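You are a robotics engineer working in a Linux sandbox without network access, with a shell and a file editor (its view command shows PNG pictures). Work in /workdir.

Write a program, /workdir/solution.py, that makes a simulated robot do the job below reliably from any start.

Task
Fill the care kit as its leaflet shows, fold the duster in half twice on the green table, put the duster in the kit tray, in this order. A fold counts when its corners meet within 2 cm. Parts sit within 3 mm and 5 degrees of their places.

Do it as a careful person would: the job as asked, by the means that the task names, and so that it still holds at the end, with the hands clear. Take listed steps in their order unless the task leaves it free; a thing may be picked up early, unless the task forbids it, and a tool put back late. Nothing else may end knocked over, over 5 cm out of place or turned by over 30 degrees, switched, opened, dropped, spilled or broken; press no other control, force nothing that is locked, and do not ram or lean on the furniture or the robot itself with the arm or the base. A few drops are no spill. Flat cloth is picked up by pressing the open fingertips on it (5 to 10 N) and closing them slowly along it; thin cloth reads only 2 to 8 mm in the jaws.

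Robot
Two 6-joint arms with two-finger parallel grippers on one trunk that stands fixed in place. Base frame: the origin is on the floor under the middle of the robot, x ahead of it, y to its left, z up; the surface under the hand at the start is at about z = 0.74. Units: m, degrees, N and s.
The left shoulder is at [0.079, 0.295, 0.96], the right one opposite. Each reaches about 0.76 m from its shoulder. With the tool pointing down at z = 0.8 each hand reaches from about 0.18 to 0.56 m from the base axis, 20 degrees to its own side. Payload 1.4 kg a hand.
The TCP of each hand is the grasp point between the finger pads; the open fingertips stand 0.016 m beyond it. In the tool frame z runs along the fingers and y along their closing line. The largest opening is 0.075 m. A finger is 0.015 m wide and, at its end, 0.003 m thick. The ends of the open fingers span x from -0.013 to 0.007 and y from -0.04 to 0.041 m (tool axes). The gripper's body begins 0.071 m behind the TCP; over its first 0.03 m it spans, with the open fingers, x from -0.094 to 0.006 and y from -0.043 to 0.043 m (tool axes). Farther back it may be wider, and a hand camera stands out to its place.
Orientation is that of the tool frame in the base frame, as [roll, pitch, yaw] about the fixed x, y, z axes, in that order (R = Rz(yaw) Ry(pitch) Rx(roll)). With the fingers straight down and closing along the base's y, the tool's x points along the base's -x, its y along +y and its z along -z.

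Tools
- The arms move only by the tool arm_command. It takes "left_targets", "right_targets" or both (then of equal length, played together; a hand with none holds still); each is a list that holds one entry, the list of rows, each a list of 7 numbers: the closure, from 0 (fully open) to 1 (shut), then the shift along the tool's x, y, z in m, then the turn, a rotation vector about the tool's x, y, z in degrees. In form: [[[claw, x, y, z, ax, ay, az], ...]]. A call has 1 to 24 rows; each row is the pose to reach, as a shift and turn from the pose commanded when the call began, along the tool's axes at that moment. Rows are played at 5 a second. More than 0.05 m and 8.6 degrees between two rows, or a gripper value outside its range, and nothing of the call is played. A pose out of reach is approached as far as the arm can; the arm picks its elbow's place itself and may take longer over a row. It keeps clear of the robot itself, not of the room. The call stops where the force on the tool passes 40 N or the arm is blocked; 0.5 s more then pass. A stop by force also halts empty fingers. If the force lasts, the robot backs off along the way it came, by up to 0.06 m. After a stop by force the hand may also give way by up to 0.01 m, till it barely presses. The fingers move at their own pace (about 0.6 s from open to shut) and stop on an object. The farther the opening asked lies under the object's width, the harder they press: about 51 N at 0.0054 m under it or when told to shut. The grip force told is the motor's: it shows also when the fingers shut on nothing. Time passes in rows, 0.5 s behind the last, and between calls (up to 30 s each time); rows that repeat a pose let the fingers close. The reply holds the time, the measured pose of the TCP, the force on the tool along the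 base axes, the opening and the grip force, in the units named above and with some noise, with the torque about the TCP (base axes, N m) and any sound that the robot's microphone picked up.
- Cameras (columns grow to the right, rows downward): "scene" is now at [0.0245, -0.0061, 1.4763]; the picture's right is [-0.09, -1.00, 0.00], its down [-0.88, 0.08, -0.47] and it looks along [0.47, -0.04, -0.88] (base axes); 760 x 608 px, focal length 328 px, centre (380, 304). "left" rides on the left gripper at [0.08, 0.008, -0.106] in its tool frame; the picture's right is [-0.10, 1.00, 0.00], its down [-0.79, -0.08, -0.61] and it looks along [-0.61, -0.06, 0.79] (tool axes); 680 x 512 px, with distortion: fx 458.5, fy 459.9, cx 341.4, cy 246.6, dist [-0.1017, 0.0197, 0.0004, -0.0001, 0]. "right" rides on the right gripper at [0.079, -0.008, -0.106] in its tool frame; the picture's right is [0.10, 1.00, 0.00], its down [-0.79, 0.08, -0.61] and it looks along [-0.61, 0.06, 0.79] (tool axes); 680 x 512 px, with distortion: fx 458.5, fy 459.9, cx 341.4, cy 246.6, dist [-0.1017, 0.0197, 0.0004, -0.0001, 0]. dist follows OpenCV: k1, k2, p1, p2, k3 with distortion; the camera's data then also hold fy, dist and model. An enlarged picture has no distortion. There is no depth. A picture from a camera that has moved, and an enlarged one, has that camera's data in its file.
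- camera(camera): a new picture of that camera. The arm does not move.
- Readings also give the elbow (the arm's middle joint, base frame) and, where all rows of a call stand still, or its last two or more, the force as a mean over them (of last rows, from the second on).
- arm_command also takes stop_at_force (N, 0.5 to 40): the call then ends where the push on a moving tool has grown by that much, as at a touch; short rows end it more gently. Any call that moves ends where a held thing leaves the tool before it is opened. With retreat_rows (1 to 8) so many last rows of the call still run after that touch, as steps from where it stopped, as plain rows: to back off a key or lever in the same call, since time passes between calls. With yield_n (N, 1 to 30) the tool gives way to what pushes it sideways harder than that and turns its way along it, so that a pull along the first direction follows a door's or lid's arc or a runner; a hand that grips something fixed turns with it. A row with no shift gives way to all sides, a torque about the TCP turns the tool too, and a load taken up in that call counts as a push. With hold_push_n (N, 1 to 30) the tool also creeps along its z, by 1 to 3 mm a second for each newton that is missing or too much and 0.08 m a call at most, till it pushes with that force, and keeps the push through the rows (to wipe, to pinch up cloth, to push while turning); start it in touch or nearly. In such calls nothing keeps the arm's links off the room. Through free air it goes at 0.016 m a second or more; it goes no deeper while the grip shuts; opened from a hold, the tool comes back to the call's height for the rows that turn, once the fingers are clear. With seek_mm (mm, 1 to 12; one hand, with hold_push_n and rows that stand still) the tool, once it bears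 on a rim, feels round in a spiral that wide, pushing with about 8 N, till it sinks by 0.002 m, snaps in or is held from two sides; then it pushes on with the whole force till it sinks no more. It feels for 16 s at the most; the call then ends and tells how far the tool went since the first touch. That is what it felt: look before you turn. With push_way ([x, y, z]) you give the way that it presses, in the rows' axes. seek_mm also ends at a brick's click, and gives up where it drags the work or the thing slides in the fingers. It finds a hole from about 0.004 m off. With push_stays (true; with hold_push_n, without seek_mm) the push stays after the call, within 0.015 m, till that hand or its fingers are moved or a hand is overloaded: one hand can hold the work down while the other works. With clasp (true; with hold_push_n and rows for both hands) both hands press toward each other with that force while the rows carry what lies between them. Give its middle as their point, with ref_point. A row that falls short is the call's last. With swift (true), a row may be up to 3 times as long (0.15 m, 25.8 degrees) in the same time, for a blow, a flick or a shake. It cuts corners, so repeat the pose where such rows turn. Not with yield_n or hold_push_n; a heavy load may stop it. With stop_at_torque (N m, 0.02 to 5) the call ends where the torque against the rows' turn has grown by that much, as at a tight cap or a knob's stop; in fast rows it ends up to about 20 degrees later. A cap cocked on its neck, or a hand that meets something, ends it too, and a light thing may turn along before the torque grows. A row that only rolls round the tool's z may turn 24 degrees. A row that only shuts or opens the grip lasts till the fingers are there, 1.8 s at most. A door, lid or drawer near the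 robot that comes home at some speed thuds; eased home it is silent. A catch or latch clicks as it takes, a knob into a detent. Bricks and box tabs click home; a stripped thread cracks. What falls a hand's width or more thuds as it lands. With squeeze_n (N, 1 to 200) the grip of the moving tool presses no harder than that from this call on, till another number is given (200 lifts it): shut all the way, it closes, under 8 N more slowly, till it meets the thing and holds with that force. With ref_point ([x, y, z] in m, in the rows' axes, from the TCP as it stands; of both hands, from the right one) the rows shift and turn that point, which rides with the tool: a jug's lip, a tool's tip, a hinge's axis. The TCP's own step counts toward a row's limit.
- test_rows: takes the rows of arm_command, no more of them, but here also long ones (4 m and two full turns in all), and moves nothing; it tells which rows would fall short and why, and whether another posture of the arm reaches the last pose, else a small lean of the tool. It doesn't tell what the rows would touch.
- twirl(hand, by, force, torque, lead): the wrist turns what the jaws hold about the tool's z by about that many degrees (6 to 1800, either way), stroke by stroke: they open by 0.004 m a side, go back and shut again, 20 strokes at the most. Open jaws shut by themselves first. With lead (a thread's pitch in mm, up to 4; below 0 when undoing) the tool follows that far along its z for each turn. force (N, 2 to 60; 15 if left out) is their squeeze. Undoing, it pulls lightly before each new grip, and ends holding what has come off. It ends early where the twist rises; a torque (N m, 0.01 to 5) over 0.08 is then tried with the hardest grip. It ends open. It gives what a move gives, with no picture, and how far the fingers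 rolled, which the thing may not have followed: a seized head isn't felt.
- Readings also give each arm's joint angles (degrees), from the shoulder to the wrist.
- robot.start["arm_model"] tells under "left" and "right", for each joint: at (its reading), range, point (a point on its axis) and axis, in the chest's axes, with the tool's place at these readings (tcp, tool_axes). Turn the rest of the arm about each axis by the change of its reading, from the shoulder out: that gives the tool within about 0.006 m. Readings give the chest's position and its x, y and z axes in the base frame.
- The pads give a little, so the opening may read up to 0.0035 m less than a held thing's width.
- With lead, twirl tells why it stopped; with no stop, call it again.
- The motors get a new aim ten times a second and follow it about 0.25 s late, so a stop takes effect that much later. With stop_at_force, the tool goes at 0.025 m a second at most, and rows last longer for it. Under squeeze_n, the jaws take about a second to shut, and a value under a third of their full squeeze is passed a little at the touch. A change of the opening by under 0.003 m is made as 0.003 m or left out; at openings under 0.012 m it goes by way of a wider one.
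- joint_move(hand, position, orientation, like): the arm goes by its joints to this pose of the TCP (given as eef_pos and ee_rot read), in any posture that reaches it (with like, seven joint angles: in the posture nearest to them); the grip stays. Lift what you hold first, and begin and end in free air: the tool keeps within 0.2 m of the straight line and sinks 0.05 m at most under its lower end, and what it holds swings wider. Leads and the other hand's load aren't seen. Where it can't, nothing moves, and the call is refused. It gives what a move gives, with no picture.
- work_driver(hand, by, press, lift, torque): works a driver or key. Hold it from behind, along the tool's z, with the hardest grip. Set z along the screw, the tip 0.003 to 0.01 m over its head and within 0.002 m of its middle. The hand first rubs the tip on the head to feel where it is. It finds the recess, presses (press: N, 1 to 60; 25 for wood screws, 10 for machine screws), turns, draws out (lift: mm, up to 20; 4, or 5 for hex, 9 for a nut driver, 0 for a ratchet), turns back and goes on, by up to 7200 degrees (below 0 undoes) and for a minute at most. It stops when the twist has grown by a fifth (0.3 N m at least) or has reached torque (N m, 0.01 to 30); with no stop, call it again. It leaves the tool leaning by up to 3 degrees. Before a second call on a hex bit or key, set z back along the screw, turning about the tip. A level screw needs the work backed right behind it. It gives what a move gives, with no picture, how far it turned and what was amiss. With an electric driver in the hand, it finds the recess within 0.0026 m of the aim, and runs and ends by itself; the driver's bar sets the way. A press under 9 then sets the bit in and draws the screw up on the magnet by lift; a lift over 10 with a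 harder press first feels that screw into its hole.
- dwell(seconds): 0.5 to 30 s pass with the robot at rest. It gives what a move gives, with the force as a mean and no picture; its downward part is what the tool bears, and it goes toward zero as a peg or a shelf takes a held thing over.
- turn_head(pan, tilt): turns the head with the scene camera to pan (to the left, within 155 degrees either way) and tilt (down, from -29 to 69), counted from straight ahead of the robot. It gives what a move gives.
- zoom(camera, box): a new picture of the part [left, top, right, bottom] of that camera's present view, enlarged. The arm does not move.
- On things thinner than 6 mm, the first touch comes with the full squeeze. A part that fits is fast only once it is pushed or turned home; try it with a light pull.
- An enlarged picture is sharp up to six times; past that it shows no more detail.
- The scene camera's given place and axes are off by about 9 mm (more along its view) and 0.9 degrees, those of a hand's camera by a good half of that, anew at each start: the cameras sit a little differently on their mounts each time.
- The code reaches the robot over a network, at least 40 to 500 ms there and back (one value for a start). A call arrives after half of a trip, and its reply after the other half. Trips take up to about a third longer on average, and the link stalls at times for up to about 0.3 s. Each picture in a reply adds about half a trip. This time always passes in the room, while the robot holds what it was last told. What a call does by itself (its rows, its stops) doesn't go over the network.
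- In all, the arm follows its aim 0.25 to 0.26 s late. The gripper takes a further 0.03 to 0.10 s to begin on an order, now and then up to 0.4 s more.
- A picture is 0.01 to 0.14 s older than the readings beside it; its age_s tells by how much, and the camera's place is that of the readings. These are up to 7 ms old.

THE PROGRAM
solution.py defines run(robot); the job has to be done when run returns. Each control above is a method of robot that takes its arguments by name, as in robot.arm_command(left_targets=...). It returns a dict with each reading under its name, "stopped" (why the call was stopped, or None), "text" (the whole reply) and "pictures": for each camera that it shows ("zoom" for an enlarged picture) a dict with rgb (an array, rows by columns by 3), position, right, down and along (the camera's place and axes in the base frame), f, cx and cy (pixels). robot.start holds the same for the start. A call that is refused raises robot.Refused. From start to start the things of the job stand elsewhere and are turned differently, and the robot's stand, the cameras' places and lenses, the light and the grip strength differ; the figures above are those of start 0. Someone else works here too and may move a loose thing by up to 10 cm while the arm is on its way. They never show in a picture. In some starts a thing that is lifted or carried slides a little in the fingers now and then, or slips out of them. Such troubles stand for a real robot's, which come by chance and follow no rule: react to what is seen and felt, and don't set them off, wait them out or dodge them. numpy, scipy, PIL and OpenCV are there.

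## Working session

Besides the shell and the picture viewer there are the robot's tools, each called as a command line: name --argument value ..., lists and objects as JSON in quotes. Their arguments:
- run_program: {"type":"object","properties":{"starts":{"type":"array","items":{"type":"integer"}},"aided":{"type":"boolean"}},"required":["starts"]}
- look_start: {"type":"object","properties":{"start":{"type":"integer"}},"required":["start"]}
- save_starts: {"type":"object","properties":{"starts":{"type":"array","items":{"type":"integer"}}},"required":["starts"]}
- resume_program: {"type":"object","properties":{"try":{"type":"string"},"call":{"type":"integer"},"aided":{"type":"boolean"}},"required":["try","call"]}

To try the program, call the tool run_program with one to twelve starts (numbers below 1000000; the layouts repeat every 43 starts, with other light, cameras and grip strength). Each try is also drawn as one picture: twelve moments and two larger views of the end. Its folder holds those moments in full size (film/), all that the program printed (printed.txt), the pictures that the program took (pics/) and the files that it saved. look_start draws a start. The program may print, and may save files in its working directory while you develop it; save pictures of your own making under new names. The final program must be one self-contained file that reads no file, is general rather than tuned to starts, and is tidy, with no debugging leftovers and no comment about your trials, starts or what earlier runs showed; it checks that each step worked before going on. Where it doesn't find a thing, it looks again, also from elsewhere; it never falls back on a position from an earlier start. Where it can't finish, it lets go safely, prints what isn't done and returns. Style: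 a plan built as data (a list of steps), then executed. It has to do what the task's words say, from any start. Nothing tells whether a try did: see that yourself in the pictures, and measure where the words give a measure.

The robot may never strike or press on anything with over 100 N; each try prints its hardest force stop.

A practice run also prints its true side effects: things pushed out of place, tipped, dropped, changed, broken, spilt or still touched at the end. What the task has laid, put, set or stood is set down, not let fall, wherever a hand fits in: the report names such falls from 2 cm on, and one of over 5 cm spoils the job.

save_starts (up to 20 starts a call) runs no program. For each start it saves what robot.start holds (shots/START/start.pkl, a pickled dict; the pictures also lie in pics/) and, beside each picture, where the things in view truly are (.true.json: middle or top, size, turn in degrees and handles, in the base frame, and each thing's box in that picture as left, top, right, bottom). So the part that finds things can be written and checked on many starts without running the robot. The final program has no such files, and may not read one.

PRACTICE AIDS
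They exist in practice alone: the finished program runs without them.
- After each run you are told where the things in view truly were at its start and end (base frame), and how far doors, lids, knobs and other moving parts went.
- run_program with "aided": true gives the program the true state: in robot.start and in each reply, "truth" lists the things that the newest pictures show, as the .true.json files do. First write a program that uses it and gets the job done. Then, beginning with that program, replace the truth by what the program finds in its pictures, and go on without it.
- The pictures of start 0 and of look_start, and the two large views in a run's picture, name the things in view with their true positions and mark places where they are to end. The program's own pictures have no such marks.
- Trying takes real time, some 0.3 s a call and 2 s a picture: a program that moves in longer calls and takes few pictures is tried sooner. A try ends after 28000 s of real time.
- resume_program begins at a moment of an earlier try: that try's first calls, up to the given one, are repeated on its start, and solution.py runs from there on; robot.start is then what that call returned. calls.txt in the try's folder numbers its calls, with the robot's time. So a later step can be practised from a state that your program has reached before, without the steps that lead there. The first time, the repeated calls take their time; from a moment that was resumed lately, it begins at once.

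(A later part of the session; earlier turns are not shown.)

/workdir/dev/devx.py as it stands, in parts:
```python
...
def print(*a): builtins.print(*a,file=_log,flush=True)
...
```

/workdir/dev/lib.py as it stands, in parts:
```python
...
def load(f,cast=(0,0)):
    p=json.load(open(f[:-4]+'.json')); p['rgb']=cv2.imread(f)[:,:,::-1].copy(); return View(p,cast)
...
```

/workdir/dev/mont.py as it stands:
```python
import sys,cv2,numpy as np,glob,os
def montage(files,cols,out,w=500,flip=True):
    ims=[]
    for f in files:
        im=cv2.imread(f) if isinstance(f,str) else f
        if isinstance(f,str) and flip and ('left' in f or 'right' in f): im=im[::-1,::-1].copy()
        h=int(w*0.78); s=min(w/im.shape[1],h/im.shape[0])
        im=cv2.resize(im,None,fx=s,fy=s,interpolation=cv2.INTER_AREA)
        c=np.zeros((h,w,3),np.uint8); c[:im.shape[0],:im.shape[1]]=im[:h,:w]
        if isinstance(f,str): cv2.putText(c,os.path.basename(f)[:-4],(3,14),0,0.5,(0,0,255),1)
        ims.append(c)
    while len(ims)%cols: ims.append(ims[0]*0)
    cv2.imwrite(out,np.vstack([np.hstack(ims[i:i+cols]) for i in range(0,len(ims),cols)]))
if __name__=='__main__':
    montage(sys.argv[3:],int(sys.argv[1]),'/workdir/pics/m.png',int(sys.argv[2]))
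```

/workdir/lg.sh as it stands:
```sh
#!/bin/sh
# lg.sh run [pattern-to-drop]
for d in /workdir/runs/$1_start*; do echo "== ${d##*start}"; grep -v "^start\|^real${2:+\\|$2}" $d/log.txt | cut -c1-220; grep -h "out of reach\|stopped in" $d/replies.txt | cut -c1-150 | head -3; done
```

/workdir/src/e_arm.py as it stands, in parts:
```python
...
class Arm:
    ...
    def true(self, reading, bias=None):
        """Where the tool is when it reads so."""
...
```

```bash
cd /workdir; cat dev/devx.py dev/xc.py dev/x4.py dev/lib.py
```

```text
import pickle, time
np.set_printoptions(precision=3,suppress=True,linewidth=170)
LAY={0: [0.423, 0.032, 0.535, -0.02], 1: [0.499, -0.004, 0.585, -0.07], 2: [0.413, 0.119, 0.535, 0.08], 3: [0.499, 0.02, 0.585, -0.02], 4: [0.439, 0.134, 0.535, 0.08], 5: [0.474, 0.029, 0.585, -0.02], 6: [0.479, 0.073, 0.585, 0.03], 7: [0.445, -0.034, 0.535, -0.07], 8: [0.434, 0.024, 0.535, -0.02], 9: [0.51, 0.149, 0.585, 0.08], 10: [0.489, 0.084, 0.585, 0.03], 11: [0.488, -0.079, 0.585, -0.12], 12: [0.475, -0.006, 0.585, -0.07], 13: [0.467, 0.133, 0.585, 0.08], 14: [0.537, 0.109, 0.635, 0.03], 15: [0.488, 0.064, 0.585, 0.03], 16: [0.4, 0.08, 0.485, 0.03], 17: [0.524, 0.063, 0.635, 0.03], 18: [0.504, 0.03, 0.585, -0.02], 19: [0.426, -0.011, 0.535, -0.07], 20: [0.42, 0.011, 0.535, -0.02], 21: [0.408, 0.133, 0.535, 0.08], 22: [0.378, 0.077, 0.485, 0.03], 23: [0.506, -0.032, 0.585, -0.07], 24: [0.457, 0.019, 0.585, -0.02], 25: [0.465, 0.018, 0.585, -0.02], 26: [0.427, -0.013, 0.535, -0.07], 27: [0.459, -0.087, 0.585, -0.12], 28: [0.435, 0.049, 0.535, -0.02], 29: [0.549, 0.019, 0.635, -0.02], 30: [0.452, 0.068, 0.535, 0.03], 31: [0.47, -0.03, 0.585, -0.07], 32: [0.539, 0.084, 0.635, 0.03], 33: [0.536, -0.031, 0.635, -0.07], 34: [0.5, 0.069, 0.585, 0.03], 35: [0.533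, 0.014, 0.635, -0.02], 36: [0.497, 0.062, 0.585, 0.03], 37: [0.484, 0.116, 0.585, 0.03], 38: [0.487, 0.066, 0.585, 0.03], 39: [0.503, 0.123, 0.585, 0.08], 40: [0.422, -0.031, 0.535, -0.07], 41: [0.469, 0.074, 0.585, 0.03], 42: [0.528, 0.115, 0.635, 0.08]}
def layout(robot):
    T=robot.start['truth']; k=[t for t in T if t['name']=='duster'][0]['centre'][:2]+[t for t in T if t['name']=='green table'][0]['top'][:2]
    return min(LAY,key=lambda s:norm(np.subtract(LAY[s],k)))
def to_map(c,P):
    t=c.true_table; return (np.array(P,float)-[t[0],t[1],0])@about_z(np.degrees(c.table[2])).T+[c.table[0],c.table[1],0]
def setup(robot,arms=(0,1)):
    c=Cell(robot); c.true_table=[t for t in robot.start['truth'] if t['name']=='green table'][0]['top']
    c.survey_table(); c.survey_duster()
    for i in arms: c.calibrate(c.arms[i])
    return c
def shot(c,at,w=0.25):
    half=np.array([1,.8])*w*1000*c.head.pixels_per_mm(at); m=c.head.project(at)
    return c.robot.zoom(camera='scene',box=[int(v) for v in np.r_[m-half,m+half]])['truth']
def cloth(c,tag,at=None,w=.25):
    T=shot(c,c.rim[0].mean(0) if at is None else at,w); t=[t for t in T if t['name']=='duster'][0]; C=to_map(c,t['own_corners'])
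    print(tag,(C*1e3-[0,0,740]).round().astype(int).tolist(),'top',t['top_z'],'open',t['lies_open']); return C
def mm(v): return (np.asarray(v)*1e3).round(1).tolist()
import builtins, traceback
_log=open('log.txt','w')
def print(*a): builtins.print(*a,file=_log,flush=True)
class Proxy:
    def __init__(s,r): s.r=r; s.start=r.start; s.Refused=r.Refused; s.f=open('replies.txt','w'); s.n=0
    def __getattr__(s,name):
        def call(**k):
            r=getattr(s.r,name)(**k); s.n+=1
            s.f.write(f"#{s.n} {name} { {a:(len(b[0]) if 'targets' in a else b) for a,b in k.items()} }\n")
            if name not in('camera','zoom'): s.f.write(r['text']+'\n')
            s.f.flush(); return r
        return call
def run(robot):
    t0=time.time()
    try: experiment(Proxy(robot))
    except Exception: print(traceback.format_exc()[-600:])
    print('real',round(time.time()-t0))
def crease(K,i,j,k,l):
    """K[i]->K[j], K[k]->K[l]"""
    m1,m2=(K[i]+K[j])/2,(K[k]+K[l])/2; u=unit(flat(m2-m1)); n=unit(flat(K[j]-K[i]+K[l]-K[k])); v=np.cross(n,UP); v*=np.sign(v@u)
    u=unit(u*norm(m2-m1)**2+v*norm(K[j]-K[i])**2); M=at_height((m1+m2)/2,TABLE_Z); return M,u
def ends(rim,M,u,band=.022):
    d=rim[0]-M; near=abs(d@np.cross(UP,u))<band; t=d@u
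    return t[near&(t<0)].max(),t[near&(t>0)].min()
def spread(C): return mm(max(norm(p-q) for p in C for q in C))
def truth_cloth(c,at):
    m=c.head.project(at); T=c.robot.zoom(camera='scene',box=[int(v) for v in np.r_[m-(120,96),m+(120,96)]])['truth']; t=[t for t in T if t['name']=='duster'][0]
    return to_map(c,t['own_corners']),t
TIP=np.array([.005,0,.016])
def pinch(c,poses,w=.037,force=6,shut=0):
    c.grip(list(poses),w)
    for arm,p in poses.items(): c.travel(arm,p.shifted(UP*.03),height=.85)
    low={a:p.shifted(UP*.008) for a,p in poses.items()}
    c.move({a:[p] for a,p in low.items()},step=.01); c.settle(low)
    way=np.mean([a.reading.axes.T@-UP for a in poses],0).tolist()
    c.grip(list(poses),w,6,hold_push_n=force,push_way=way); A=[mm(a.pose.outward(TIP)-p.outward(TIP)) for a,p in poses.items()]
    c.grip(list(poses),shut,int((w-shut)/.0033),hold_push_n=force,push_way=way); W=[a.width for a in poses]
    c.grip(list(poses),shut,2); B=[mm(a.pose.outward(TIP)-p.outward(TIP)) for a,p in poses.items()]
    print(' pressed',A,'shut',B,'w',W,[a.width for a in poses])
def tilted(p,way,deg): return p.turned_about(p.outward(TIP),turned(np.cross(UP,way)*np.radians(deg)))
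def lay(c,poses,end,way,tag,tilt=0,drag=.02,high=.175,w=.014,at=None,run=.17):
    top=flat(end)-way*(run+drag)+UP*high
    P={a:[a.drawn_in(p.shifted(v)) if len(poses)==1 else p.shifted(v) for v in(UP*.03,flat(top)*.4+UP*high*.8,top)]+[tilted(p,way,tilt).shifted(v) for v in(end-way*drag+UP*drag*.3,end)] for a,p in poses.items()}
    print(' leeway',[mm(min(a.leeway(p) for p in Q)) for a,Q in P.items()])
    c.move({a:Q[:3] for a,Q in P.items()},step=.02); print(' up',[a.width for a in poses],c.stopped); cloth(c,tag+' up',at)
    c.move({a:Q[3:] for a,Q in P.items()},step=.012); cloth(c,tag+' laid',at)
    c.grip(list(poses),w,3)
    c.move({a:[a.drawn_in(a.pose.shifted(-a.pose.axes[:,2]*d+way*e)) for d,e in((.012,.004),(.045,.008))] for a in poses},step=.008)
    for a in reversed(list(poses)): c.park(a)
def first_fold(c,w=.037,lean=12,inset=.03,force=6,tilt=0,z=.008,sign=1,shut=0):
    C=cloth(c,'start'); mid={c.left:(C[0]+C[3])/2,c.right:(C[1]+C[2])/2}; ey=unit(flat(mid[c.left]-mid[c.right])); ex=np.cross(ey,UP); M=at_height(C.mean(0),TABLE_Z)
    poses={a:placing(TIP,at_height(mid[a]-a.side*ey*inset,TABLE_Z),attitude(bearing(-a.side*ey),lean)) for a in c.arms}
    x=c.table[0]-.308+.04
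    end=np.array([x+.155 if sign>0 else x+.01,max(0,c.table[1]+.035),TABLE_Z+z])-M
    pinch(c,poses,w,force,shut); lay(c,poses,end,ex*sign,'f1',tilt)
    C=cloth(c,'fold1'); print('GAPS',mm(C[0]-C[3])[:2],mm(C[1]-C[2])[:2]); return C
def least_lean(a,at,hd,least=6): return next(p for p in(placing(TIP,at,attitude(hd,l)) for l in range(least,50,2)) if a.reaches(p))
def checkpoint(c,name):
    r=c.robot; c.robot=None; d={k:v for k,v in c.__dict__.items() if k not in('left','right','arms','head')}
    d['arms']=[{k:v for k,v in a.__dict__.items() if k!='reading'} for a in c.arms]; d['head']={k:v for k,v in c.head.__dict__.items() if k not in('rgb','smooth','tones')}
    pickle.dump(d,open(name+'.pkl','wb')); c.robot=r; print('CHECKPOINT',name,r.n)
def restore(robot,d):
    c=Cell(robot); arms,head=d.pop('arms'),d.pop('head'); d.pop('robot'); c.__dict__.update(d)
    for a,s in zip(c.arms,arms): a.__dict__.update(s)
    c.head=object.__new__(View); c.head.__dict__.update(head); return c
def lean_for(a,at,hd,least=0,most=50):
    return next((l for l in range(least,most,2) if a.reaches(placing(TIP,at,attitude(hd,l)),.012)),None)
def carry_line(c,track,leans=None):
    """track: list of (middle, angle); hands keep their places on the line"""
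def turned_fold(c,w=.037,inset=.03,force=6,z=.008,ys=.0):
    C=cloth(c,'start'); mid={c.left:(C[0]+C[3])/2,c.right:(C[1]+C[2])/2}; ey=unit(flat(mid[c.left]-mid[c.right])); M=at_height(C.mean(0),TABLE_Z)
    far=c.left if M[1]>0 else c.right; hd=bearing(ey*far.side)
    at={a:at_height(mid[a]-a.side*ey*inset,TABLE_Z) for a in c.arms}; half=norm(at[c.left]-at[c.right])/2
    pinch(c,{a:placing(TIP,at[a],attitude(hd,lean_for(a,at[a],hd,0 if a is far else 4))) for a in c.arms},w,force)
    x=max(.40,c.table[0]-.308+.175); y=max(-.08,c.table[1]-.148+.05); way=np.array([0,-1.,0])
    end=np.array([x,y,TABLE_Z+z]); top=end-way*.19+UP*(.175-z)
    track=[(M+UP*.03,hd),(M+UP*.175,hd)]+[((M+UP*.175)*(1-k)+top*k,hd*(1-k)) for k in(.33,.66,1)]+[(end-way*.02+UP*.006,0),(end,0)]
    P={}
    for a in c.arms:
        pts=[m+about_z(h)[:,0]*half*(1 if a is far else -1) for m,h in track]; L=[lean_for(a,p,h) for p,(m,h) in zip(pts,track)]; print(' leans',a.name,L)
        P[a]=[placing(TIP,p,attitude(h,l or 0)) for p,(m,h),l in zip(pts,track,L)]
    c.move({a:Q[:5] for a,Q in P.items()},step=.02); print(' up',[a.width for a in P],c.stopped); cloth(c,'f1 up')
    c.move({a:Q[5:] for a,Q in P.items()},step=.012); cloth(c,'f1 laid')
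    c.grip(c.arms,.014,3)
    c.move({a:[a.drawn_in(a.pose.shifted(UP*d+way*e)) for d,e in((.01,.006),(.045,.01))] for a in c.arms},step=.008)
    for a in(c.right,c.left) if far is c.left else(c.left,c.right): c.park(a)
    C=cloth(c,'fold1'); print('GAPS',mm(C[0]-C[3])[:2],mm(C[1]-C[2])[:2]); return C
def second_fold(c,C,w,force,lean=28,inset=.02,shut=0,sign=1):
    ends_=(C[0]+C[3])/2,(C[1]+C[2])/2; ex=unit(flat(ends_[0]-ends_[1])); ex*=np.sign(ex[0]); ey=np.cross(UP,ex)
    c.survey_duster(); M=at_height(C.mean(0),TABLE_Z)-ey*.08; t0,t1=ends(c.rim,M,ey); print('strip',mm([t0,t1]),mm(M))
    P={c.left:placing(TIP,M+ey*(t1-inset-.004),attitude(bearing(-ey),lean)),c.right:placing(TIP,M+ey*(t0+inset),attitude(bearing(ey),lean))}
    pinch(c,P,w,force,shut); D=cloth(c,'pinched'); print(' gath',mm([abs((C[0]-C[1])@ex)-abs((D[0]-D[1])@ex),abs((C[3]-C[2])@ex)-abs((D[3]-D[2])@ex)]))
    lay(c,P,np.array([(.44 if sign>0 else .3)-M[0],0,.012]),ex*sign,'f2',w=.02)
    C=cloth(c,'fold2'); print('SPREAD',spread(C),mm((C-C.mean(0))[:,:2])); return C
def press(c,poses,ws,force=7,n=10,sweep={}):
    """sweep: arm -> shift while closing"""
    for arm,p in poses.items(): c.grip([arm],ws[arm]); c.travel(arm,p.shifted(UP*.03),height=.85)
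    low={a:p.shifted(UP*.009) for a,p in poses.items()}
    c.move({a:[p] for a,p in low.items()},step=.01); c.settle(low)
    way=np.mean([a.reading.axes.T@-UP for a in poses],0).tolist()
    c.play({a:[(a.reading,ws[a])]*6 for a in poses},hold_push_n=force,push_way=way); A=[mm(a.pose.outward(FINGERTIP)-p.outward(FINGERTIP)) for a,p in poses.items()]
    c.play({a:[(a.reading.shifted(sweep.get(a,0*UP)*k),ws[a]*(1-k)) for k in np.linspace(0,1,n+1)[1:]] for a in poses},hold_push_n=force,push_way=way); W=[a.width for a in poses]
    c.grip(list(poses),0,3); B=[mm(a.pose.outward(FINGERTIP)-p.outward(FINGERTIP)) for a,p in poses.items()]
    print(' pinch pressed',A,'shut',B,'width',W,[a.width for a in poses])
    return {a:p.shifted(sweep.get(a,0*UP)) for a,p in poses.items()}
def shifts(top,end): return [UP*.03,flat(top)*.4+UP*top[2]*.75,top,end]
def lay(c,poses,top,end,tag,w=.014,at=None):
    way=unit(flat(end-top)); print(' leeway',[mm([a.leeway(p.shifted(v)) for v in [0*UP]+shifts(top,end)]) for a,p in poses.items()])
    c.move({a:[p.shifted(v) for v in shifts(top,end)[:3]] for a,p in poses.items()},step=.02); print(' up',[a.width for a in poses],c.stopped); cloth(c,tag+' up',at)
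    c.move({a:[p.shifted(end)] for a,p in poses.items()},step=.015); cloth(c,tag+' laid',at)
    c.grip(list(poses),w,3)
    c.move({a:[a.drawn_in(p.shifted(v)) for v in (end+way*.008+UP*.008,end+way*.012+UP*.04)] for a,p in poses.items()},step=.01)
    for a in reversed(list(poses)): c.park(a)
def crease(K,i,j,k,l):
    """K[i]->K[j], K[k]->K[l]"""
    m1,m2=(K[i]+K[j])/2,(K[k]+K[l])/2; u=unit(flat(m2-m1)); n=unit(flat(K[j]-K[i]+K[l]-K[k])); v=np.cross(n,UP); v*=np.sign(v@u)
    u=unit(u*norm(m2-m1)**2+v*norm(K[j]-K[i])**2); M=at_height((m1+m2)/2,TABLE_Z); return M,u
def ends(rim,M,u,band=.022):
    d=rim[0]-M; near=abs(d@np.cross(UP,u))<band; t=d@u
    return t[near&(t<0)].max(),t[near&(t>0)].min()
def spread(C): return mm(max(norm(p-q) for p in C for q in C))
def first_fold(c,w=.04,lean=12,bias=-.003):
    K=duster_corners(c.rim); cloth(c,'start')
    M,u=crease(K,1,2,0,3); t0,t1=ends(c.rim,M,u); n=np.cross(u,UP); M=M+n*bias
    poses={c.left:placing(FINGERTIP,M+u*(t1-.022),attitude(bearing(-u),lean)),c.right:placing(FINGERTIP,M+u*(t0+.022),attitude(bearing(u),lean))}
    end=np.array([max(.475,c.table[0]-.308+.17),max(0,c.table[1]+.035),.746])-M; top=end-n*.19+UP*.17
    press(c,poses,{a:w for a in poses}); lay(c,poses,top,end,'f1')
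    C=cloth(c,'fold1'); print('GAPS',mm(C[0]-C[3]),mm(C[1]-C[2])); return C
def experiment(robot):
    s=layout(robot); c=setup(robot)
    wn,fn,mode,d,cm,cd={0:(.04,7,'edge',.02,'edge',.02),7:(.035,7,'edge',.014,'edge',.028),8:(.04,10,'on',.03,'on',.04),27:(.04,7,'edge',.026,'corner',.03),20:(.03,10,'edge',.02,'low',.022),40:(.035,10,'on',.022,'edge1',.022)}[s]
    C=first_fold(c)
    c.survey_duster(); K=duster_corners(c.rim); ey=unit(flat(C[0]+C[3]-C[1]-C[2])); ex=np.cross(ey,UP); M=at_height(C.mean(0),TABLE_Z)+ex*.08
    t0,t1=ends(c.rim,M,ex); print('strip',t0,t1,M)
    near,far=c.left,c.right
    P={near:placing(FINGERTIP,M+ex*(t0+.018),attitude(bearing(ex),26))}; ws={near:wn}; sweep={}
    if mode=='edge':
        ws[far]=d+.01; P[far]=placing(FINGERTIP,M+ex*(t1-d+ws[far]/2),attitude(bearing(ey),24)); sweep[far]=-ex*ws[far]/2
    else:
        ws[far]=d; P[far]=placing(FINGERTIP,M+ex*(t1-.009-d/2),attitude(bearing(ey),24)); sweep[far]=-ex*d/2
    P=press(c,{far:P[far],near:P[near]},ws,fn,sweep=sweep); cloth(c,'pinched')
    end=ey*(max(-.09,c.table[1]-.148+.04)-M[1])+UP*.008; top=end+ey*.19+UP*.165-ex*.03
    lay(c,P,top,end,'f2',.016)
    C=cloth(c,'fold2'); print('SPREAD',spread(C))
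    c.survey_duster(); K=duster_corners(c.rim); M=at_height(K.mean(0),TABLE_Z); a=c.right; print('square',mm(K))
    ey=unit(flat(K[0]+K[3]-K[1]-K[2])); ex=np.cross(ey,UP)
    goal=to_map(c,[c.true_table[0]-.146,c.true_table[1]-.266,.74])
    out={'corner':unit(ex-ey),'edge1':ex}.get(cm,-ey); t=ends(c.rim,M,out,.008)[1]; hd=bearing(out)+90
    w=cd if cm=='on' else cd+.01; at=M+out*(t-.009-w/2 if cm=='on' else t-cd+w/2)
    P={a:next(p for p in(placing(FINGERTIP,at,attitude(hd,l)) for l in range(10,50,2)) if a.reaches(p))}
    P=press(c,P,{a:w},8,sweep={a:-out*w/2}); end=flat(goal-M)+out*(cd*.5)+UP*.012; L=.2 if cm=='corner' else .145
    if cm=='low':
        c.move({a:[P[a].shifted(v) for v in(UP*.03,UP*.10-out*.01,flat(end)-out*.09+UP*.10)]},step=.015); cloth(c,'up',goal); c.move({a:[P[a].shifted(end)]},step=.015)
    else:
        top=flat(end)-out*(L+.01)+UP*(L+.025)
        c.move({a:[a.drawn_in(P[a].shifted(v)) for v in(UP*.03,-out*.06+UP*(L+.04),top+UP*.025)]},step=.02); cloth(c,'up',goal); print(a.width)
        c.move({a:[a.drawn_in(P[a].shifted(v)) for v in(top,end)]},step=.015)
    cloth(c,'laid',goal,.2); c.grip([a],.02,3); c.move({a:[a.pose.shifted(UP*.05)]},step=.01); c.park(a)
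    C=cloth(c,'tray',goal,.2); print('SPREAD',spread(C))
import glob, json, pickle, sys, os, time
for f in sorted(glob.glob('/workdir/src/*.py')): exec(compile(open(f).read(),f,'exec'))
np.set_printoptions(precision=4,suppress=True,linewidth=170)
sys.path.insert(0,'/workdir/dev')
from mont import montage
def load(f,cast=(0,0)):
    p=json.load(open(f[:-4]+'.json')); p['rgb']=cv2.imread(f)[:,:,::-1].copy(); return View(p,cast)
def rundir(s,run): return f'/workdir/runs/{run}_start{s}/'
def files(s,run): return sorted(glob.glob(rundir(s,run)+'pics/*.png'))[3:]
def truth0(s):
    return json.load(open(f'/workdir/shots/{s%43}/pics/000_scene.true.json'))['things']
def draw(view,P=None,col=(255,0,0),im=None,px=None):
    if im is None: im=np.ascontiguousarray(view.rgb[:,:,::-1].astype(np.uint8))
    for u in (view.project(P) if px is None else px):
        if abs(u).max()<5000: cv2.circle(im,tuple(np.round(u).astype(int)),1,col,-1)
    return im
SURV=[(s,'010') for s in [1,2,5,11,13,16,20,27,31,36,39,42]]+[(s,'011') for s in [3,7,14,22,25,37]]

def scene_views(s,run,n=5):
    F=files(s,run)[:n]; cast=colour_cast(load(F[0])); return [load(f,cast) for f in F]
def gray(m): return cv2.cvtColor((m*255).astype(np.uint8),8)
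```

View /workdir/start0/pics/000_scene.png

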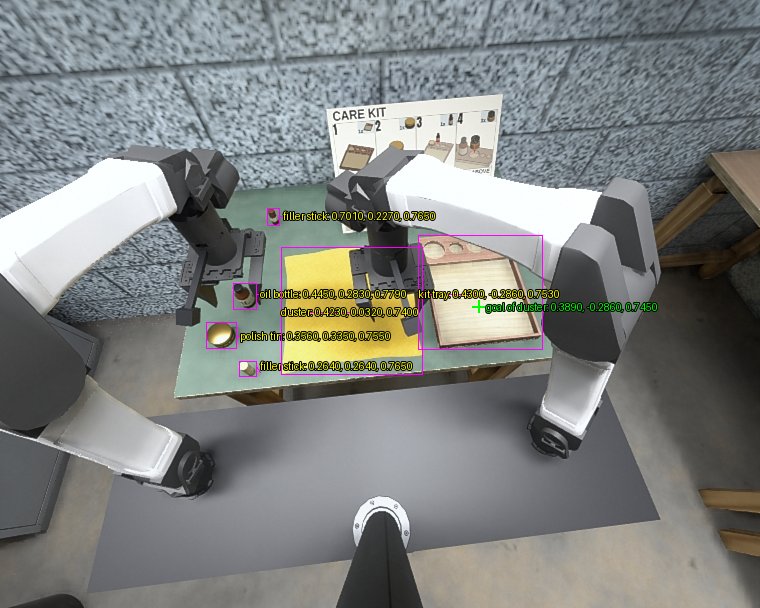

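```bash
cd /workdir; python3 -c "
import json
d=json.load(open('shots/0/pics/000_scene.true.json'))
print(json.dumps(d,indent=0)[:4500].replace('\n',' '))
"; ls runs | tail -30; ls runs/017_start*/ | head -20
```

```text
{ "time_s": 0.0, "things": [ { "name": "polish tin", "centre": [ 0.356, 0.335, 0.755 ], "size": [ 0.056, 0.056, 0.03 ], "yaw": 120.0, "tilt": 0, "foot_top_z": [ 0.74, 0.77 ], "box": [ 206, 322, 236, 348 ] }, { "name": "oil bottle", "centre": [ 0.445, 0.283, 0.779 ], "size": [ 0.034, 0.034, 0.078 ], "yaw": 68.0, "tilt": 0, "foot_top_z": [ 0.74, 0.818 ], "box": [ 233, 283, 256, 309 ] }, { "name": "buffing brush", "centre": [ 0.637, 0.288, 0.759 ], "size": [ 0.04, 0.04, 0.038 ], "yaw": 42.0, "tilt": 0, "foot_top_z": [ 0.74, 0.778 ] }, { "name": "filler stick", "centre": [ 0.701, 0.227, 0.765 ], "size": [ 0.019, 0.019, 0.05 ], "yaw": -64.0, "tilt": 0, "foot_top_z": [ 0.74, 0.79 ], "box": [ 267, 208, 279, 225 ] }, { "name": "filler stick", "centre": [ 0.264, 0.264, 0.765 ], "size": [ 0.019, 0.019, 0.05 ], "yaw": -78.0, "tilt": 0, "foot_top_z": [ 0.74, 0.79 ], "box": [ 239, 361, 256, 376 ] }, { "name": "duster", "centre": [ 0.423, 0.032, 0.74 ], "corners": [ [ 0.576, 0.198, 0.741 ], [ 0.253, 0.196, 0.741 ], [ 0.262, -0.128, 0.741 ], [ 0.585, -0.125, 0.741 ] ], "top_z": 0.743, "own_corners": [ [ 0.253, 0.196, 0.741 ], [ 0.262, -0.128, 0.741 ], [ 0.585, -0.125, 0.741 ], [ 0.576, 0.198, 0.741 ] ], "lies_open": 1.0, "box": [ 281, 247, 422, 374 ] }, { "name": "green table", "top": [ 0.535, -0.02, 0.74 ], "size": [ 0.89, 0.61 ], "yaw": -90.0 }, { "name": "kit tray", "top": [ 0.389, -0.286, 0.745 ], "size": [ 0.224, 0.222 ], "yaw": -90.0 }, { "name": "kit tray", "centre": [ 0.43, -0.286, 0.753 ], "size": [ 0.236, 0.316, 0.026 ], "yaw": -90.0, "tilt": 0, "foot_top_z":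 [ 0.74, 0.766 ], "box": [ 418, 235, 542, 349 ] } ] }
014_start14
014_start27
014_start29
014_start3
014_start7
015_start0
015_start20
015_start27
015_start40
015_start7
015_start8
016_start0
016_start20
016_start26
016_start27
016_start7
016_start8
017_start0
017_start20
017_start26
017_start27
017_start7
017_start8
018_start0
018_start19
018_start20
018_start26
018_start7
018_start8
019_start0
runs/017_start0/:
calls.txt
film
film.png
log.txt
pics
printed.txt
replies.txt
solution.py

runs/017_start20/:
calls.txt
film
film.png
log.txt
pics
printed.txt
replies.txt
solution.py
```

```bash
cd /workdir; python3 -c "
import pickle,numpy as np
np.set_printoptions(precision=4,suppress=True,linewidth=170)
d=pickle.load(open('shots/0/start.pkl','rb'))
m=d['arm_model']
for s in ('left','right'):
    print(s)
    for k,v in m[s].items():
        if isinstance(v,list) and isinstance(v[0],dict):
            for j in v: print('  ',j)
        else: print(' ',k,v)
"; ./lg.sh 017 'f1 \|leeway' | head -80
```

```text
left
  at [14.47, 11.15, 0.0, 97.55, 71.04, 90.28, 14.2]
  range [[-148.0, 173.0], [-88.0, 118.0], [0.0, 0.0], [2.0, 175.0], [-88.0, 88.0], [2.0, 178.0], [-118.0, 118.0]]
  point [[0.06, 0.3, -0.0409], [0.0794, 0.295, 0.0], [0.0794, 0.295, 0.0], [0.1288, 0.2822, 0.259], [0.3721, 0.2194, 0.2373], [0.4107, 0.2095, 0.1634], [0.3727, 0.2195, 0.128]]
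  axis [[0.0, 0.0, -1.0], [0.2498, 0.9683, 0.0], [0.0, 0.0, 0.0], [0.2498, 0.9683, 0.0], [0.2498, 0.9683, 0.0], [0.9683, -0.2498, 0.0044], [-0.0055, -0.0036, 1.0]]
  slides [False, False, False, False, False, False, False]
  tcp [0.3294, 0.2202, -0.0033]
  tool_axes [[-1.0, 0.0046, -0.0054], [0.0046, 1.0, 0.0036], [0.0055, 0.0036, -1.0]]
right
  at [45.02, 18.9, 0.0, 87.67, 73.07, 90.16, 44.78]
  range [[-148.0, 173.0], [-88.0, 118.0], [0.0, 0.0], [2.0, 175.0], [-88.0, 88.0], [2.0, 178.0], [-118.0, 118.0]]
  point [[0.06, -0.3, -0.0409], [0.0741, -0.2858, 0.0], [0.0741, -0.2858, 0.0], [0.1345, -0.2254, 0.2498], [0.3126, -0.0471, 0.2374], [0.3409, -0.0189, 0.1637], [0.3132, -0.0467, 0.1281]]
  axis [[0.0, 0.0, 1.0], [-0.7074, 0.7068, 0.0], [0.0, 0.0, 0.0], [-0.7074, 0.7068, 0.0], [-0.7074, 0.7068, 0.0], [-0.7068, -0.7074, -0.0062], [0.0064, 0.0025, -1.0]]
  slides [False, False, False, False, False, False, False]
  tcp [0.27, -0.0466, -0.0032]
  tool_axes [[-1.0, -0.0042, -0.0064], [-0.0042, 1.0, 0.0024], [0.0064, 0.0025, -1.0]]
== 0
 pressed [[-0.1, 0.1, -0.1], [0.3, 0.7, -2.4]] shut [[3.0, -0.6, 0.3], [0.8, 1.0, -2.5]] w [0.0018, 0.0018] [0.0018, 0.0018]
 up [0.0018, 0.0018] None
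fold1 [[273, 185, 1], [286, -139, 1], [291, -140, 1], [287, 179, 1]] top 0.756 open 0.53
GAPS [-14.1, 5.8] [-5.0, 0.9]
 pressed [[0.7, -0.1, -2.1]] shut [[1.7, 2.1, -2.0]] w [0.0022] [0.0022]
pinched [[261, 164, 1], [262, -107, 1], [267, -111, 1], [277, 163, 1]] top 0.772 open 0.47
 gath [53.1, 45.1]
 up [0.0022] None
f2 up [[176, 17, 51], [204, -18, 41], [203, -16, 37], [198, 18, 40]] top 0.935 open 0.11
f2 laid [[227, -8, 1], [236, -75, 1], [210, -33, 4], [223, -24, 4]] top 0.782 open 0.21
fold2 [[217, -10, 1], [237, -76, 1], [210, -32, 4], [223, -24, 1]] top 0.777 open 0.23
SPREAD 69.6 [[-4.9, 25.7, -0.8], [15.2, -41.0, -0.8], [-11.6, 3.6, 2.2], [1.3, 11.8, -0.8]]
square [[348.7, 43.0], [212.7, -32.7], [312.8, -143.8], [433.6, -45.5]]
 pressed [[25.4, -31.9, 108.0]] shut [[25.1, -32.3, 106.8]] w [0.0335] [0.0]
 up [0.0] None
carry up [[217, -10, 1], [237, -76, 1], [210, -32, 4], [223, -24, 1]] top 0.777 open 0.23
carry laid [[217, -10, 1], [237, -76, 1], [210, -32, 4], [223, -24, 1]] top 0.777 open 0.23
tray [[217, -10, 1], [237, -76, 1], [210, -32, 4], [223, -24, 1]] top 0.777 open 0.23
SPREAD 69.6 [[-4.9, 25.7, -0.8], [15.2, -41.0, -0.8], [-11.6, 3.6, 2.2], [1.3, 11.8, -0.8]]
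right hand out of reach, approached as far as the arm can: row 14 (row 14: the arm would meet the robot's body; short by 0.015 m and 1.0 degrees)
right hand out of reach, approached as far as the arm can: row 1 (row 1: the arm would meet the robot's body; short by 0.009 m and 0.0 degrees)
right hand out of reach, approached as far as the arm can: row 1 (row 1: the arm would meet the robot's body; short by 0.01 m and 0.0 degrees)
== 20
 pressed [[0.5, -0.1, -0.2], [-0.1, -0.3, -0.8]] shut [[2.7, 0.3, -0.2], [0.7, 0.5, -0.9]] w [0.0017, 0.0017] [0.0017, 0.0017]
 up [0.0017, 0.0017] None
fold1 [[267, 159, 1], [286, -164, 1], [291, -166, 1], [280, 150, 1]] top 0.755 open 0.52
GAPS [-13.0, 9.1] [-5.0, 2.0]
 pressed [[0.7, 0.3, -1.1]] shut [[1.2, 1.8, -1.1]] w [0.0025] [0.0025]
pinched [[253, 133, 1], [275, -138, 1], [289, -160, 1], [279, 147, 1]] top 0.758 open 0.5
 gath [51.8, 9.0]
 up [0.0021] None
f2 up [[213, -9, 17], [205, -36, 26], [290, -163, 1], [280, 148, 1]] top 0.925 open 0.24
f2 laid [[232, -23, 1], [239, -62, 1], [290, -167, 1], [321, 141, 16]] top 0.799 open 0.29
fold2 [[232, -25, 1], [239, -62, 1], [294, -169, 1], [322, 144, 13]] top 0.8 open 0.29
SPREAD 314.4 [[-40.2, 2.7, -3.0], [-32.4, -34.4, -3.0], [22.1, -140.6, -3.0], [50.5, 172.3, 9.0]]
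square [[326.9, 144.7], [244.0, -59.8], [357.9, -162.3], [395.4, 18.8]]
 pressed [[1.7, -0.5, 3.2]] shut [[2.2, 0.8, 3.6]] w [0.0059] [0.0059]
 up [0.0017] stopped in row 5 (right hand): the held thing left the tool; the commanded pose is now the measured one
carry up [[232, -25, 1], [239, -62, 1], [294, -156, 0], [322, 144, 13]] top 0.8 open 0.29
carry laid [[232, -25, 1], [239, -62, 1], [294, -156, 0], [322, 144, 13]] top 0.8 open 0.29
tray [[232, -25, 1], [239, -62, 1], [294, -156, 0], [322, 144, 13]] top 0.8 open 0.29
SPREAD 301.5 [[-40.3, -0.6, -2.8], [-32.4, -37.6, -2.8], [22.2, -130.8, -3.8], [50.5, 169.0, 9.2]]
stopped in row 3 (right hand): the force on the tool passed its limit at 46 N (the readings are from after the stop); the commanded pose is now the me
stopped in row 5 (right hand): the held thing left the tool; the commanded pose is now the measured one
== 26
 pressed [[-0.7, 0.9, -1.7], [0.6, 0.2, -0.3]] shut [[1.5, -0.5, -1.5], [0.2, 0.4, 0.1]] w [0.0018, 0.0018] [0.0018, 0.0018]
 up [0.0018, 0.0018] None
fold1 [[373, 174, 1], [435, -144, 1], [441, -158, 2], [414, 164, 1]] top 0.766 open 0.5
GAPS [-41.1, 10.6] [-6.1, 13.9]
 pressed [[-0.2, 0.5, 0.7]] shut [[1.0, 1.4, 1.1]] w [0.006] [0.002]
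pinched [[371, 173, 1], [433, -142, 1], [438, -156, 2], [411, 164, 1]] top 0.767 open 0.49
 gath [3.0, 2.0]
 up [0.002] None
f2 up [[371, 173, 1], [433, -142, 1], [438, -156, 2], [411, 164, 1]] top 0.767 open 0.5
f2 laid [[371, 173, 1], [433, -142, 1], [438, -156, 2], [411, 164, 1]] top 0.767 open 0.5
fold2 [[371, 173, 1], [433, -142, 1], [438, -156, 2], [411, 164, 1]] top 0.767 open 0.5
SPREAD 336.0 [[-42.0, 163.6, -0.3], [19.4, -151.8, -0.3], [24.5, -165.7, 0.7], [-1.9, 154.0, -0.3]]
square [[270.3, 132.3], [293.5, -155.9], [439.8, -156.1], [411.4, 164.2]]
 pressed [[-0.4, 0.2, 0.6]] shut [[0.2, -0.9, 0.5]] w [0.0078] [0.0078]
 up [0.0076] None
carry up [[299, -24, 1], [453, -220, 1], [420, -252, 80], [410, -76, 1]] top 0.897 open 0.36
carry laid [[301, -81, 1], [429, -217, 27], [408, -330, 18], [412, -131, 1]] top 0.781 open 0.43
tray [[301, -81, 1], [429, -217, 27], [408, -329, 17], [412, -131, 1]] top 0.78 open 0.43
SPREAD 270.3 [[-86.7, 108.3, -10.5], [41.8, -27.3, 15.5], [20.0, -139.5, 5.5], [24.9, 58.5, -10.5]]
right hand out of reach, approached as far as the arm can: row 22 (row 22: the arm would meet the robot's body; short by 0.007 m and 0.0 degrees)
right hand out of reach, approached as far as the arm can: row 1 (row 1: the arm would meet the robot's body; short by 0.004 m and 0.0 degrees)
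stopped in row 9 (right hand): the held thing left the tool; the commanded pose is now the measured one
== 27
 pressed [[0.2, 0.1, -0.7], [-0.3, -0.3, -1.7]] shut [[4.3, -0.3, -0.4], [1.6, 0.3, -1.4]] w [0.0017, 0.0017] [0.0017, 0.0017]
 up [0.0017, 0.0017] None
fold1 [[446, 136, 53], [482, -146, 1], [485, -149, 2], [464, 134, 19]] top 0.793 open 0.49
GAPS [-18.0, 1.6] [-3.1, 2.9]
 pressed [[-0.2, -0.2, -0.9]] shut [[0.3, 0.8, -0.9]] w [0.0017] [0.0017]
pinched [[451, 139, 47], [486, -140, 1], [498, -126, 1], [469, 137, 12]] top 0.787 open 0.48
 gath [3.1, 18.3]
 up [0.0017] None
f2 up [[452, 140, 44], [482, -143, 7], [442, 67, 34], [445, 96, 6]] top 0.918 open 0.29
f2 laid [[458, 147, 27], [483, -165, 3], [463, 19, 2], [466, 50, 2]] top 0.776 open 0.34
fold2 [[458, 144, 24], [483, -165, 2], [463, 19, 2], [467, 50, 2]] top 0.777 open 0.35
```

```bash
cd /workdir; ./lg.sh 018 | head -60; cat dev/x5.py dev/x6.py; ls runs/017_start0/pics | wc -l; cat dev/mont.py
```

```text
== 0
 pressed [[-0.2, -0.6, -0.7], [0.3, 0.8, -3.0]] shut [[3.3, -3.7, -0.6], [0.4, -0.4, -3.3]] w [0.002, 0.0018] [0.002, 0.0018]
 leans left [0, None, None, 30, 26, 36, 40]
 leans right [0, 20, 10, 10, 32, 0, 0]
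 up [0.002, 0.002] stopped in row 2 (left hand): the arm was blocked (arm near the other arm); the commanded pose is now the measured one
f1 up [[561, 167, 43], [273, 35, 32], [273, 17, 32], [546, 158, 35]] top 0.933 open 0.12
f1 laid [[577, 44, 1], [254, 60, 1], [240, 45, 1], [561, 40, 1]] top 0.775 open 0.46
fold1 [[575, 43, 1], [252, 60, 1], [239, 46, 1], [560, 39, 1]] top 0.761 open 0.53
GAPS [14.9, 4.3] [12.8, 14.2]
CHECKPOINT fold1 70
strip [-13.1, 87.2] [403.5, -33.0, 740.0]
 pressed [[94.5, -96.7, 73.7], [-146.9, -66.6, 54.1]] shut [[109.3, -101.5, 27.7], [-156.0, -66.1, 17.8]] w [0.0, 0.0] [0.0, 0.0]
pinched [[575, 43, 1], [252, 60, 1], [239, 46, 1], [560, 39, 1]] top 0.758 open 0.53
 gath [0.0, 0.0]
 leeway [44.3, 59.0]
 up [0.0, 0.0] None
f2 up [[575, 43, 1], [252, 60, 1], [239, 46, 1], [560, 39, 1]] top 0.758 open 0.53
f2 laid [[575, 43, 1], [252, 60, 1], [239, 46, 1], [560, 39, 1]] top 0.758 open 0.53
fold2 [[575, 43, 1], [252, 60, 1], [239, 46, 1], [560, 39, 1]] top 0.758 open 0.53
SPREAD 336.1 [[168.6, -4.1], [-154.8, 13.3], [-167.5, -0.9], [153.7, -8.4]]
CHECKPOINT fold2 94
left hand out of reach, approached as far as the arm can: row 2 (row 2: the arm would meet the other arm; short by 0.005 m and 3.0 degrees)
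right hand out of reach, approached as far as the arm can: row 2 (row 2: the arm would meet the other arm; short by 0.009 m and 4.0 degrees)
stopped in row 2 (left hand): the arm was blocked (arm near the other arm); the commanded pose is now the measured one
== 19
 pressed [[1.2, -0.6, -1.6], [-0.4, 0.7, -1.8]] shut [[2.2, 1.4, -1.8], [1.9, 3.7, -1.4]] w [0.0018, 0.0018] [0.0018, 0.0018]
 leans left [0, 18, 8, 6, 8, 0, 0]
 leans right [0, None, None, None, None, 16, 14]
 up [0.0018, 0.0018] None
f1 up [[326, 163, 26], [485, -118, 25], [487, -118, 25], [356, 146, 32]] top 0.93 open 0.11
f1 laid [[272, 62, 1], [509, -122, 1], [513, -123, 1], [310, 55, 1]] top 0.773 open 0.34
fold1 [[273, 62, 1], [508, -123, 1], [513, -123, 1], [309, 55, 1]] top 0.773 open 0.35
GAPS [-36.0, 7.0] [-5.0, 0.0]
CHECKPOINT fold1 70
M=at_height(C.mean(0),TABLE_Z)-ey*.08; t0,t1=ends(c.rim,M,ey); print('strip',mm([t0,t1]),mm(M))
                                                                    ~~~~^^^^^^^^^^^^
  File "solution.py", line 779, in ends
    return t[near&(t<0)].max(),t[near&(t>0)].min()
           ~~~~~~~~~~~~~~~~~^^
    return umr_maximum(a, axis, None, out, keepdims, initial, where)
ValueError: zero-size array to reduction operation maximum which has no identity

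right hand out of reach, approached as far as the arm can: row 14 (row 14: joint 4 at its end (1 is at the shoulder); short by 0.006 m and 2.0 degrees
right hand out of reach, approached as far as the arm can: row 1 (row 1: joint 4 at its end (1 is at the shoulder); short by 0.018 m and 5.0 degrees)
left hand out of reach, approached as far as the arm can: row 3 (row 3: the arm would meet the other arm; short by 0.004 m and 0.0 degrees)
== 20
 pressed [[0.3, -0.7, -0.5], [-0.7, -0.2, -1.9]] shut [[0.6, -3.3, -0.4], [0.6, -1.4, -1.6]] w [0.0019, 0.0019] [0.0019, 0.0019]
 leans left [0, None, None, 26, 22, 30, 34]
 leans right [0, 28, 10, 12, 36, 0, 0]
 up [0.0019, 0.0019] None
f1 up [[571, 128, 49], [272, 69, 35], [270, 55, 33], [553, 125, 41]] top 0.939 open 0.12
f1 laid [[583, 36, 1], [262, 61, 15], [251, 48, 4], [566, 29, 1]] top 0.773 open 0.45
fold1 [[583, 35, 1], [262, 60, 15], [252, 48, 5], [566, 29, 1]] top 0.76 open 0.52
GAPS [17.0, 5.9] [10.1, 12.0]
CHECKPOINT fold1 69
strip [-6.0, 86.9] [409.9, -37.0, 740.0]
 pressed [[116.9, -99.5, 65.1], [-151.1, -60.8, 51.7]] shut [[148.7, -108.4, 0.0], [-169.5, -55.4, -1.5]] w [0.0038, 0.0021] [0.0038, 0.0021]
pinched [[597, 11, 1], [277, 54, 2], [253, 57, 1], [574, 22, 1]] top 0.758 open 0.51
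 gath [-0.2, -8.0]
def experiment(robot):
    s=layout(robot); c=setup(robot); rng=np.random.default_rng(s); M0=c.rim[0].mean(0); out=[]
    for trial in range(12):
        C,t=truth_cloth(c,M0); size=[norm(C[3]-C[0]),norm(C[2]-C[1])]
        w=(.022,.028,.034,.04)[(trial+s)%4]; force=(5,10)[rng.integers(2)]; lean=(4,14,24)[rng.integers(3)]
        mid={c.left:(C[0]+C[3])/2,c.right:(C[1]+C[2])/2}; ey=unit(flat(mid[c.left]-mid[c.right])); ex=np.cross(ey,UP)
        off={a:rng.choice([-.007,-.0035,0,.0035,.007]) for a in c.arms}; ins={a:rng.choice([.02,.03,.04]) for a in c.arms}
        tip=np.array([.005,0,.016])
        poses={a:placing(tip,at_height(mid[a]-a.side*ey*ins[a]+ex*off[a],TABLE_Z),attitude(bearing(-a.side*ey),lean)) for a in c.arms}
        c.grip(c.arms,w)
        if trial==0:
            for a,p in poses.items(): c.travel(a,p.shifted(UP*.03),height=.85)
        low={a:p.shifted(UP*.007) for a,p in poses.items()}
        c.move({a:[p.shifted(UP*.015),p] for a,p in low.items()},step=.01); c.settle(low,tries=2)
        way=np.mean([a.reading.axes.T@-UP for a in poses],0).tolist()
        c.grip(c.arms,w,5,hold_push_n=force,push_way=way); A={a:a.pose for a in c.arms}
        c.grip(c.arms,0,int(w/.0033),hold_push_n=force,push_way=way); W=[a.width for a in c.arms]
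        c.move({a:[a.pose.shifted(UP*.012)] for a in c.arms},step=.005)
        D,t2=truth_cloth(c,M0)
        if trial<4:
            for a in c.arms: c.from_hand(a,(220,120,460,300))
        for k,(a,i,j) in enumerate(((c.left,0,3),(c.right,1,2))):
            h=a.pose.outward(tip); h0=A[a].outward(tip); roll=np.degrees(np.arcsin(A[a].axes[2,1]))
            r=dict(s=s,trial=trial,side=a.name[0],w=w,f=force,lean=lean,ins=ins[a],off=(h0-mid[a])@ex,size=size[k],top0=t['top_z'],near=(h-D[i])@ex,far=(D[j]-h)@ex,moved=(h-h0)@ex,z=h0[2]-.74,roll=roll*a.side,w1=W[k],w2=a.width,top=t2['top_z'])
            out.append(r)
        pickle.dump(out,open('out.pkl','wb'))
        c.move({a:[a.pose.shifted(-UP*.008)] for a in c.arms},step=.005)
        c.grip(c.arms,.008,1); c.grip(c.arms,.008,5,hold_push_n=4,push_way=way); c.grip(c.arms,.06,8,hold_push_n=4,push_way=way)
        c.move({a:[a.pose.shifted(UP*.03)] for a in c.arms},step=.01)
def experiment(robot):
    s=layout(robot); c=setup(robot)
    t1,z1,sg,d,t2,dr,f2,shut={0:(0,.016,1,.05,0,.02,6,0),7:(25,.008,1,.07,30,.06,6,0),8:(35,.008,-1,.05,30,.06,9,0),27:(25,.014,-1,.03,30,.06,6,0),20:(0,.008,1,.05,30,.02,9,.002),26:(40,.008,-1,.09,0,.06,6,.002)}[s]
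    C=first_fold(c,tilt=t1,z=z1,sign=sg,shut=shut/2)
    ey=unit(flat(C[0]+C[3]-C[1]-C[2])); ex=np.cross(ey,UP); at=at_height(C.mean(0),TABLE_Z)+ex*sg*d; a=c.right
    P={a:least_lean(a,at,bearing(ex),10)}; pinch(c,P,.037,f2,shut); D=cloth(c,'pinched'); print(' gath',mm([(C[0]-C[1]-D[0]+D[1])@ey,(C[3]-C[2]-D[3]+D[2])@ey]))
    end=ey*(max(-.11,c.table[1]-.148+.06)-at[1])+UP*.012
    lay(c,P,end,-ey,'f2',t2,dr,w=.018)
    C=cloth(c,'fold2'); print('SPREAD',spread(C),mm(C-C.mean(0)))
    c.survey_duster(); K=duster_corners(c.rim); M=at_height(K.mean(0),TABLE_Z); print('square',mm(K[:,:2]))
    ey=unit(flat(K[0]+K[3]-K[1]-K[2])); ex=np.cross(ey,UP)
    goal=to_map(c,[c.true_table[0]-.146,c.true_table[1]-.266,.74])
    at=at_height(C.mean(0),TABLE_Z)+ex*sg*.07-ey*.121
    P={a:least_lean(a,at,bearing(ex),10)}; pinch(c,P,.037,f2,shut)
    lay(c,P,flat(goal-at)-ey*.06+UP*.02,-ey,'carry',15,0.0,high=.15,w=.03,at=goal,run=.12)
    C=cloth(c,'tray',goal,.2); print('SPREAD',spread(C),mm(C-C.mean(0)))
78
import sys,cv2,numpy as np,glob,os
def montage(files,cols,out,w=500,flip=True):
    ims=[]
    for f in files:
        im=cv2.imread(f) if isinstance(f,str) else f
        if isinstance(f,str) and flip and ('left' in f or 'right' in f): im=im[::-1,::-1].copy()
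        h=int(w*0.78); s=min(w/im.shape[1],h/im.shape[0])
        im=cv2.resize(im,None,fx=s,fy=s,interpolation=cv2.INTER_AREA)
        c=np.zeros((h,w,3),np.uint8); c[:im.shape[0],:im.shape[1]]=im[:h,:w]
        if isinstance(f,str): cv2.putText(c,os.path.basename(f)[:-4],(3,14),0,0.5,(0,0,255),1)
        ims.append(c)
    while len(ims)%cols: ims.append(ims[0]*0)
    cv2.imwrite(out,np.vstack([np.hstack(ims[i:i+cols]) for i in range(0,len(ims),cols)]))
if __name__=='__main__':
    montage(sys.argv[3:],int(sys.argv[1]),'/workdir/pics/m.png',int(sys.argv[2]))
```

```bash
cd /workdir; ls runs/017_start0/pics/*.png | tail -14; F=$(ls runs/017_start0/pics/*.png | tail -14); python3 dev/mont.py 3 520 $(echo "$F" | sed -n '1,9p')
```

```text
runs/017_start0/pics/056_right.png
runs/017_start0/pics/060_zoom.png
runs/017_start0/pics/078_zoom.png
runs/017_start0/pics/081_zoom.png
runs/017_start0/pics/090_zoom.png
runs/017_start0/pics/101_zoom.png
runs/017_start0/pics/103_zoom.png
runs/017_start0/pics/106_zoom.png
runs/017_start0/pics/110_zoom.png
runs/017_start0/pics/111_scene.png
runs/017_start0/pics/112_zoom.png
runs/017_start0/pics/124_zoom.png
runs/017_start0/pics/126_zoom.png
runs/017_start0/pics/131_zoom.png
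```

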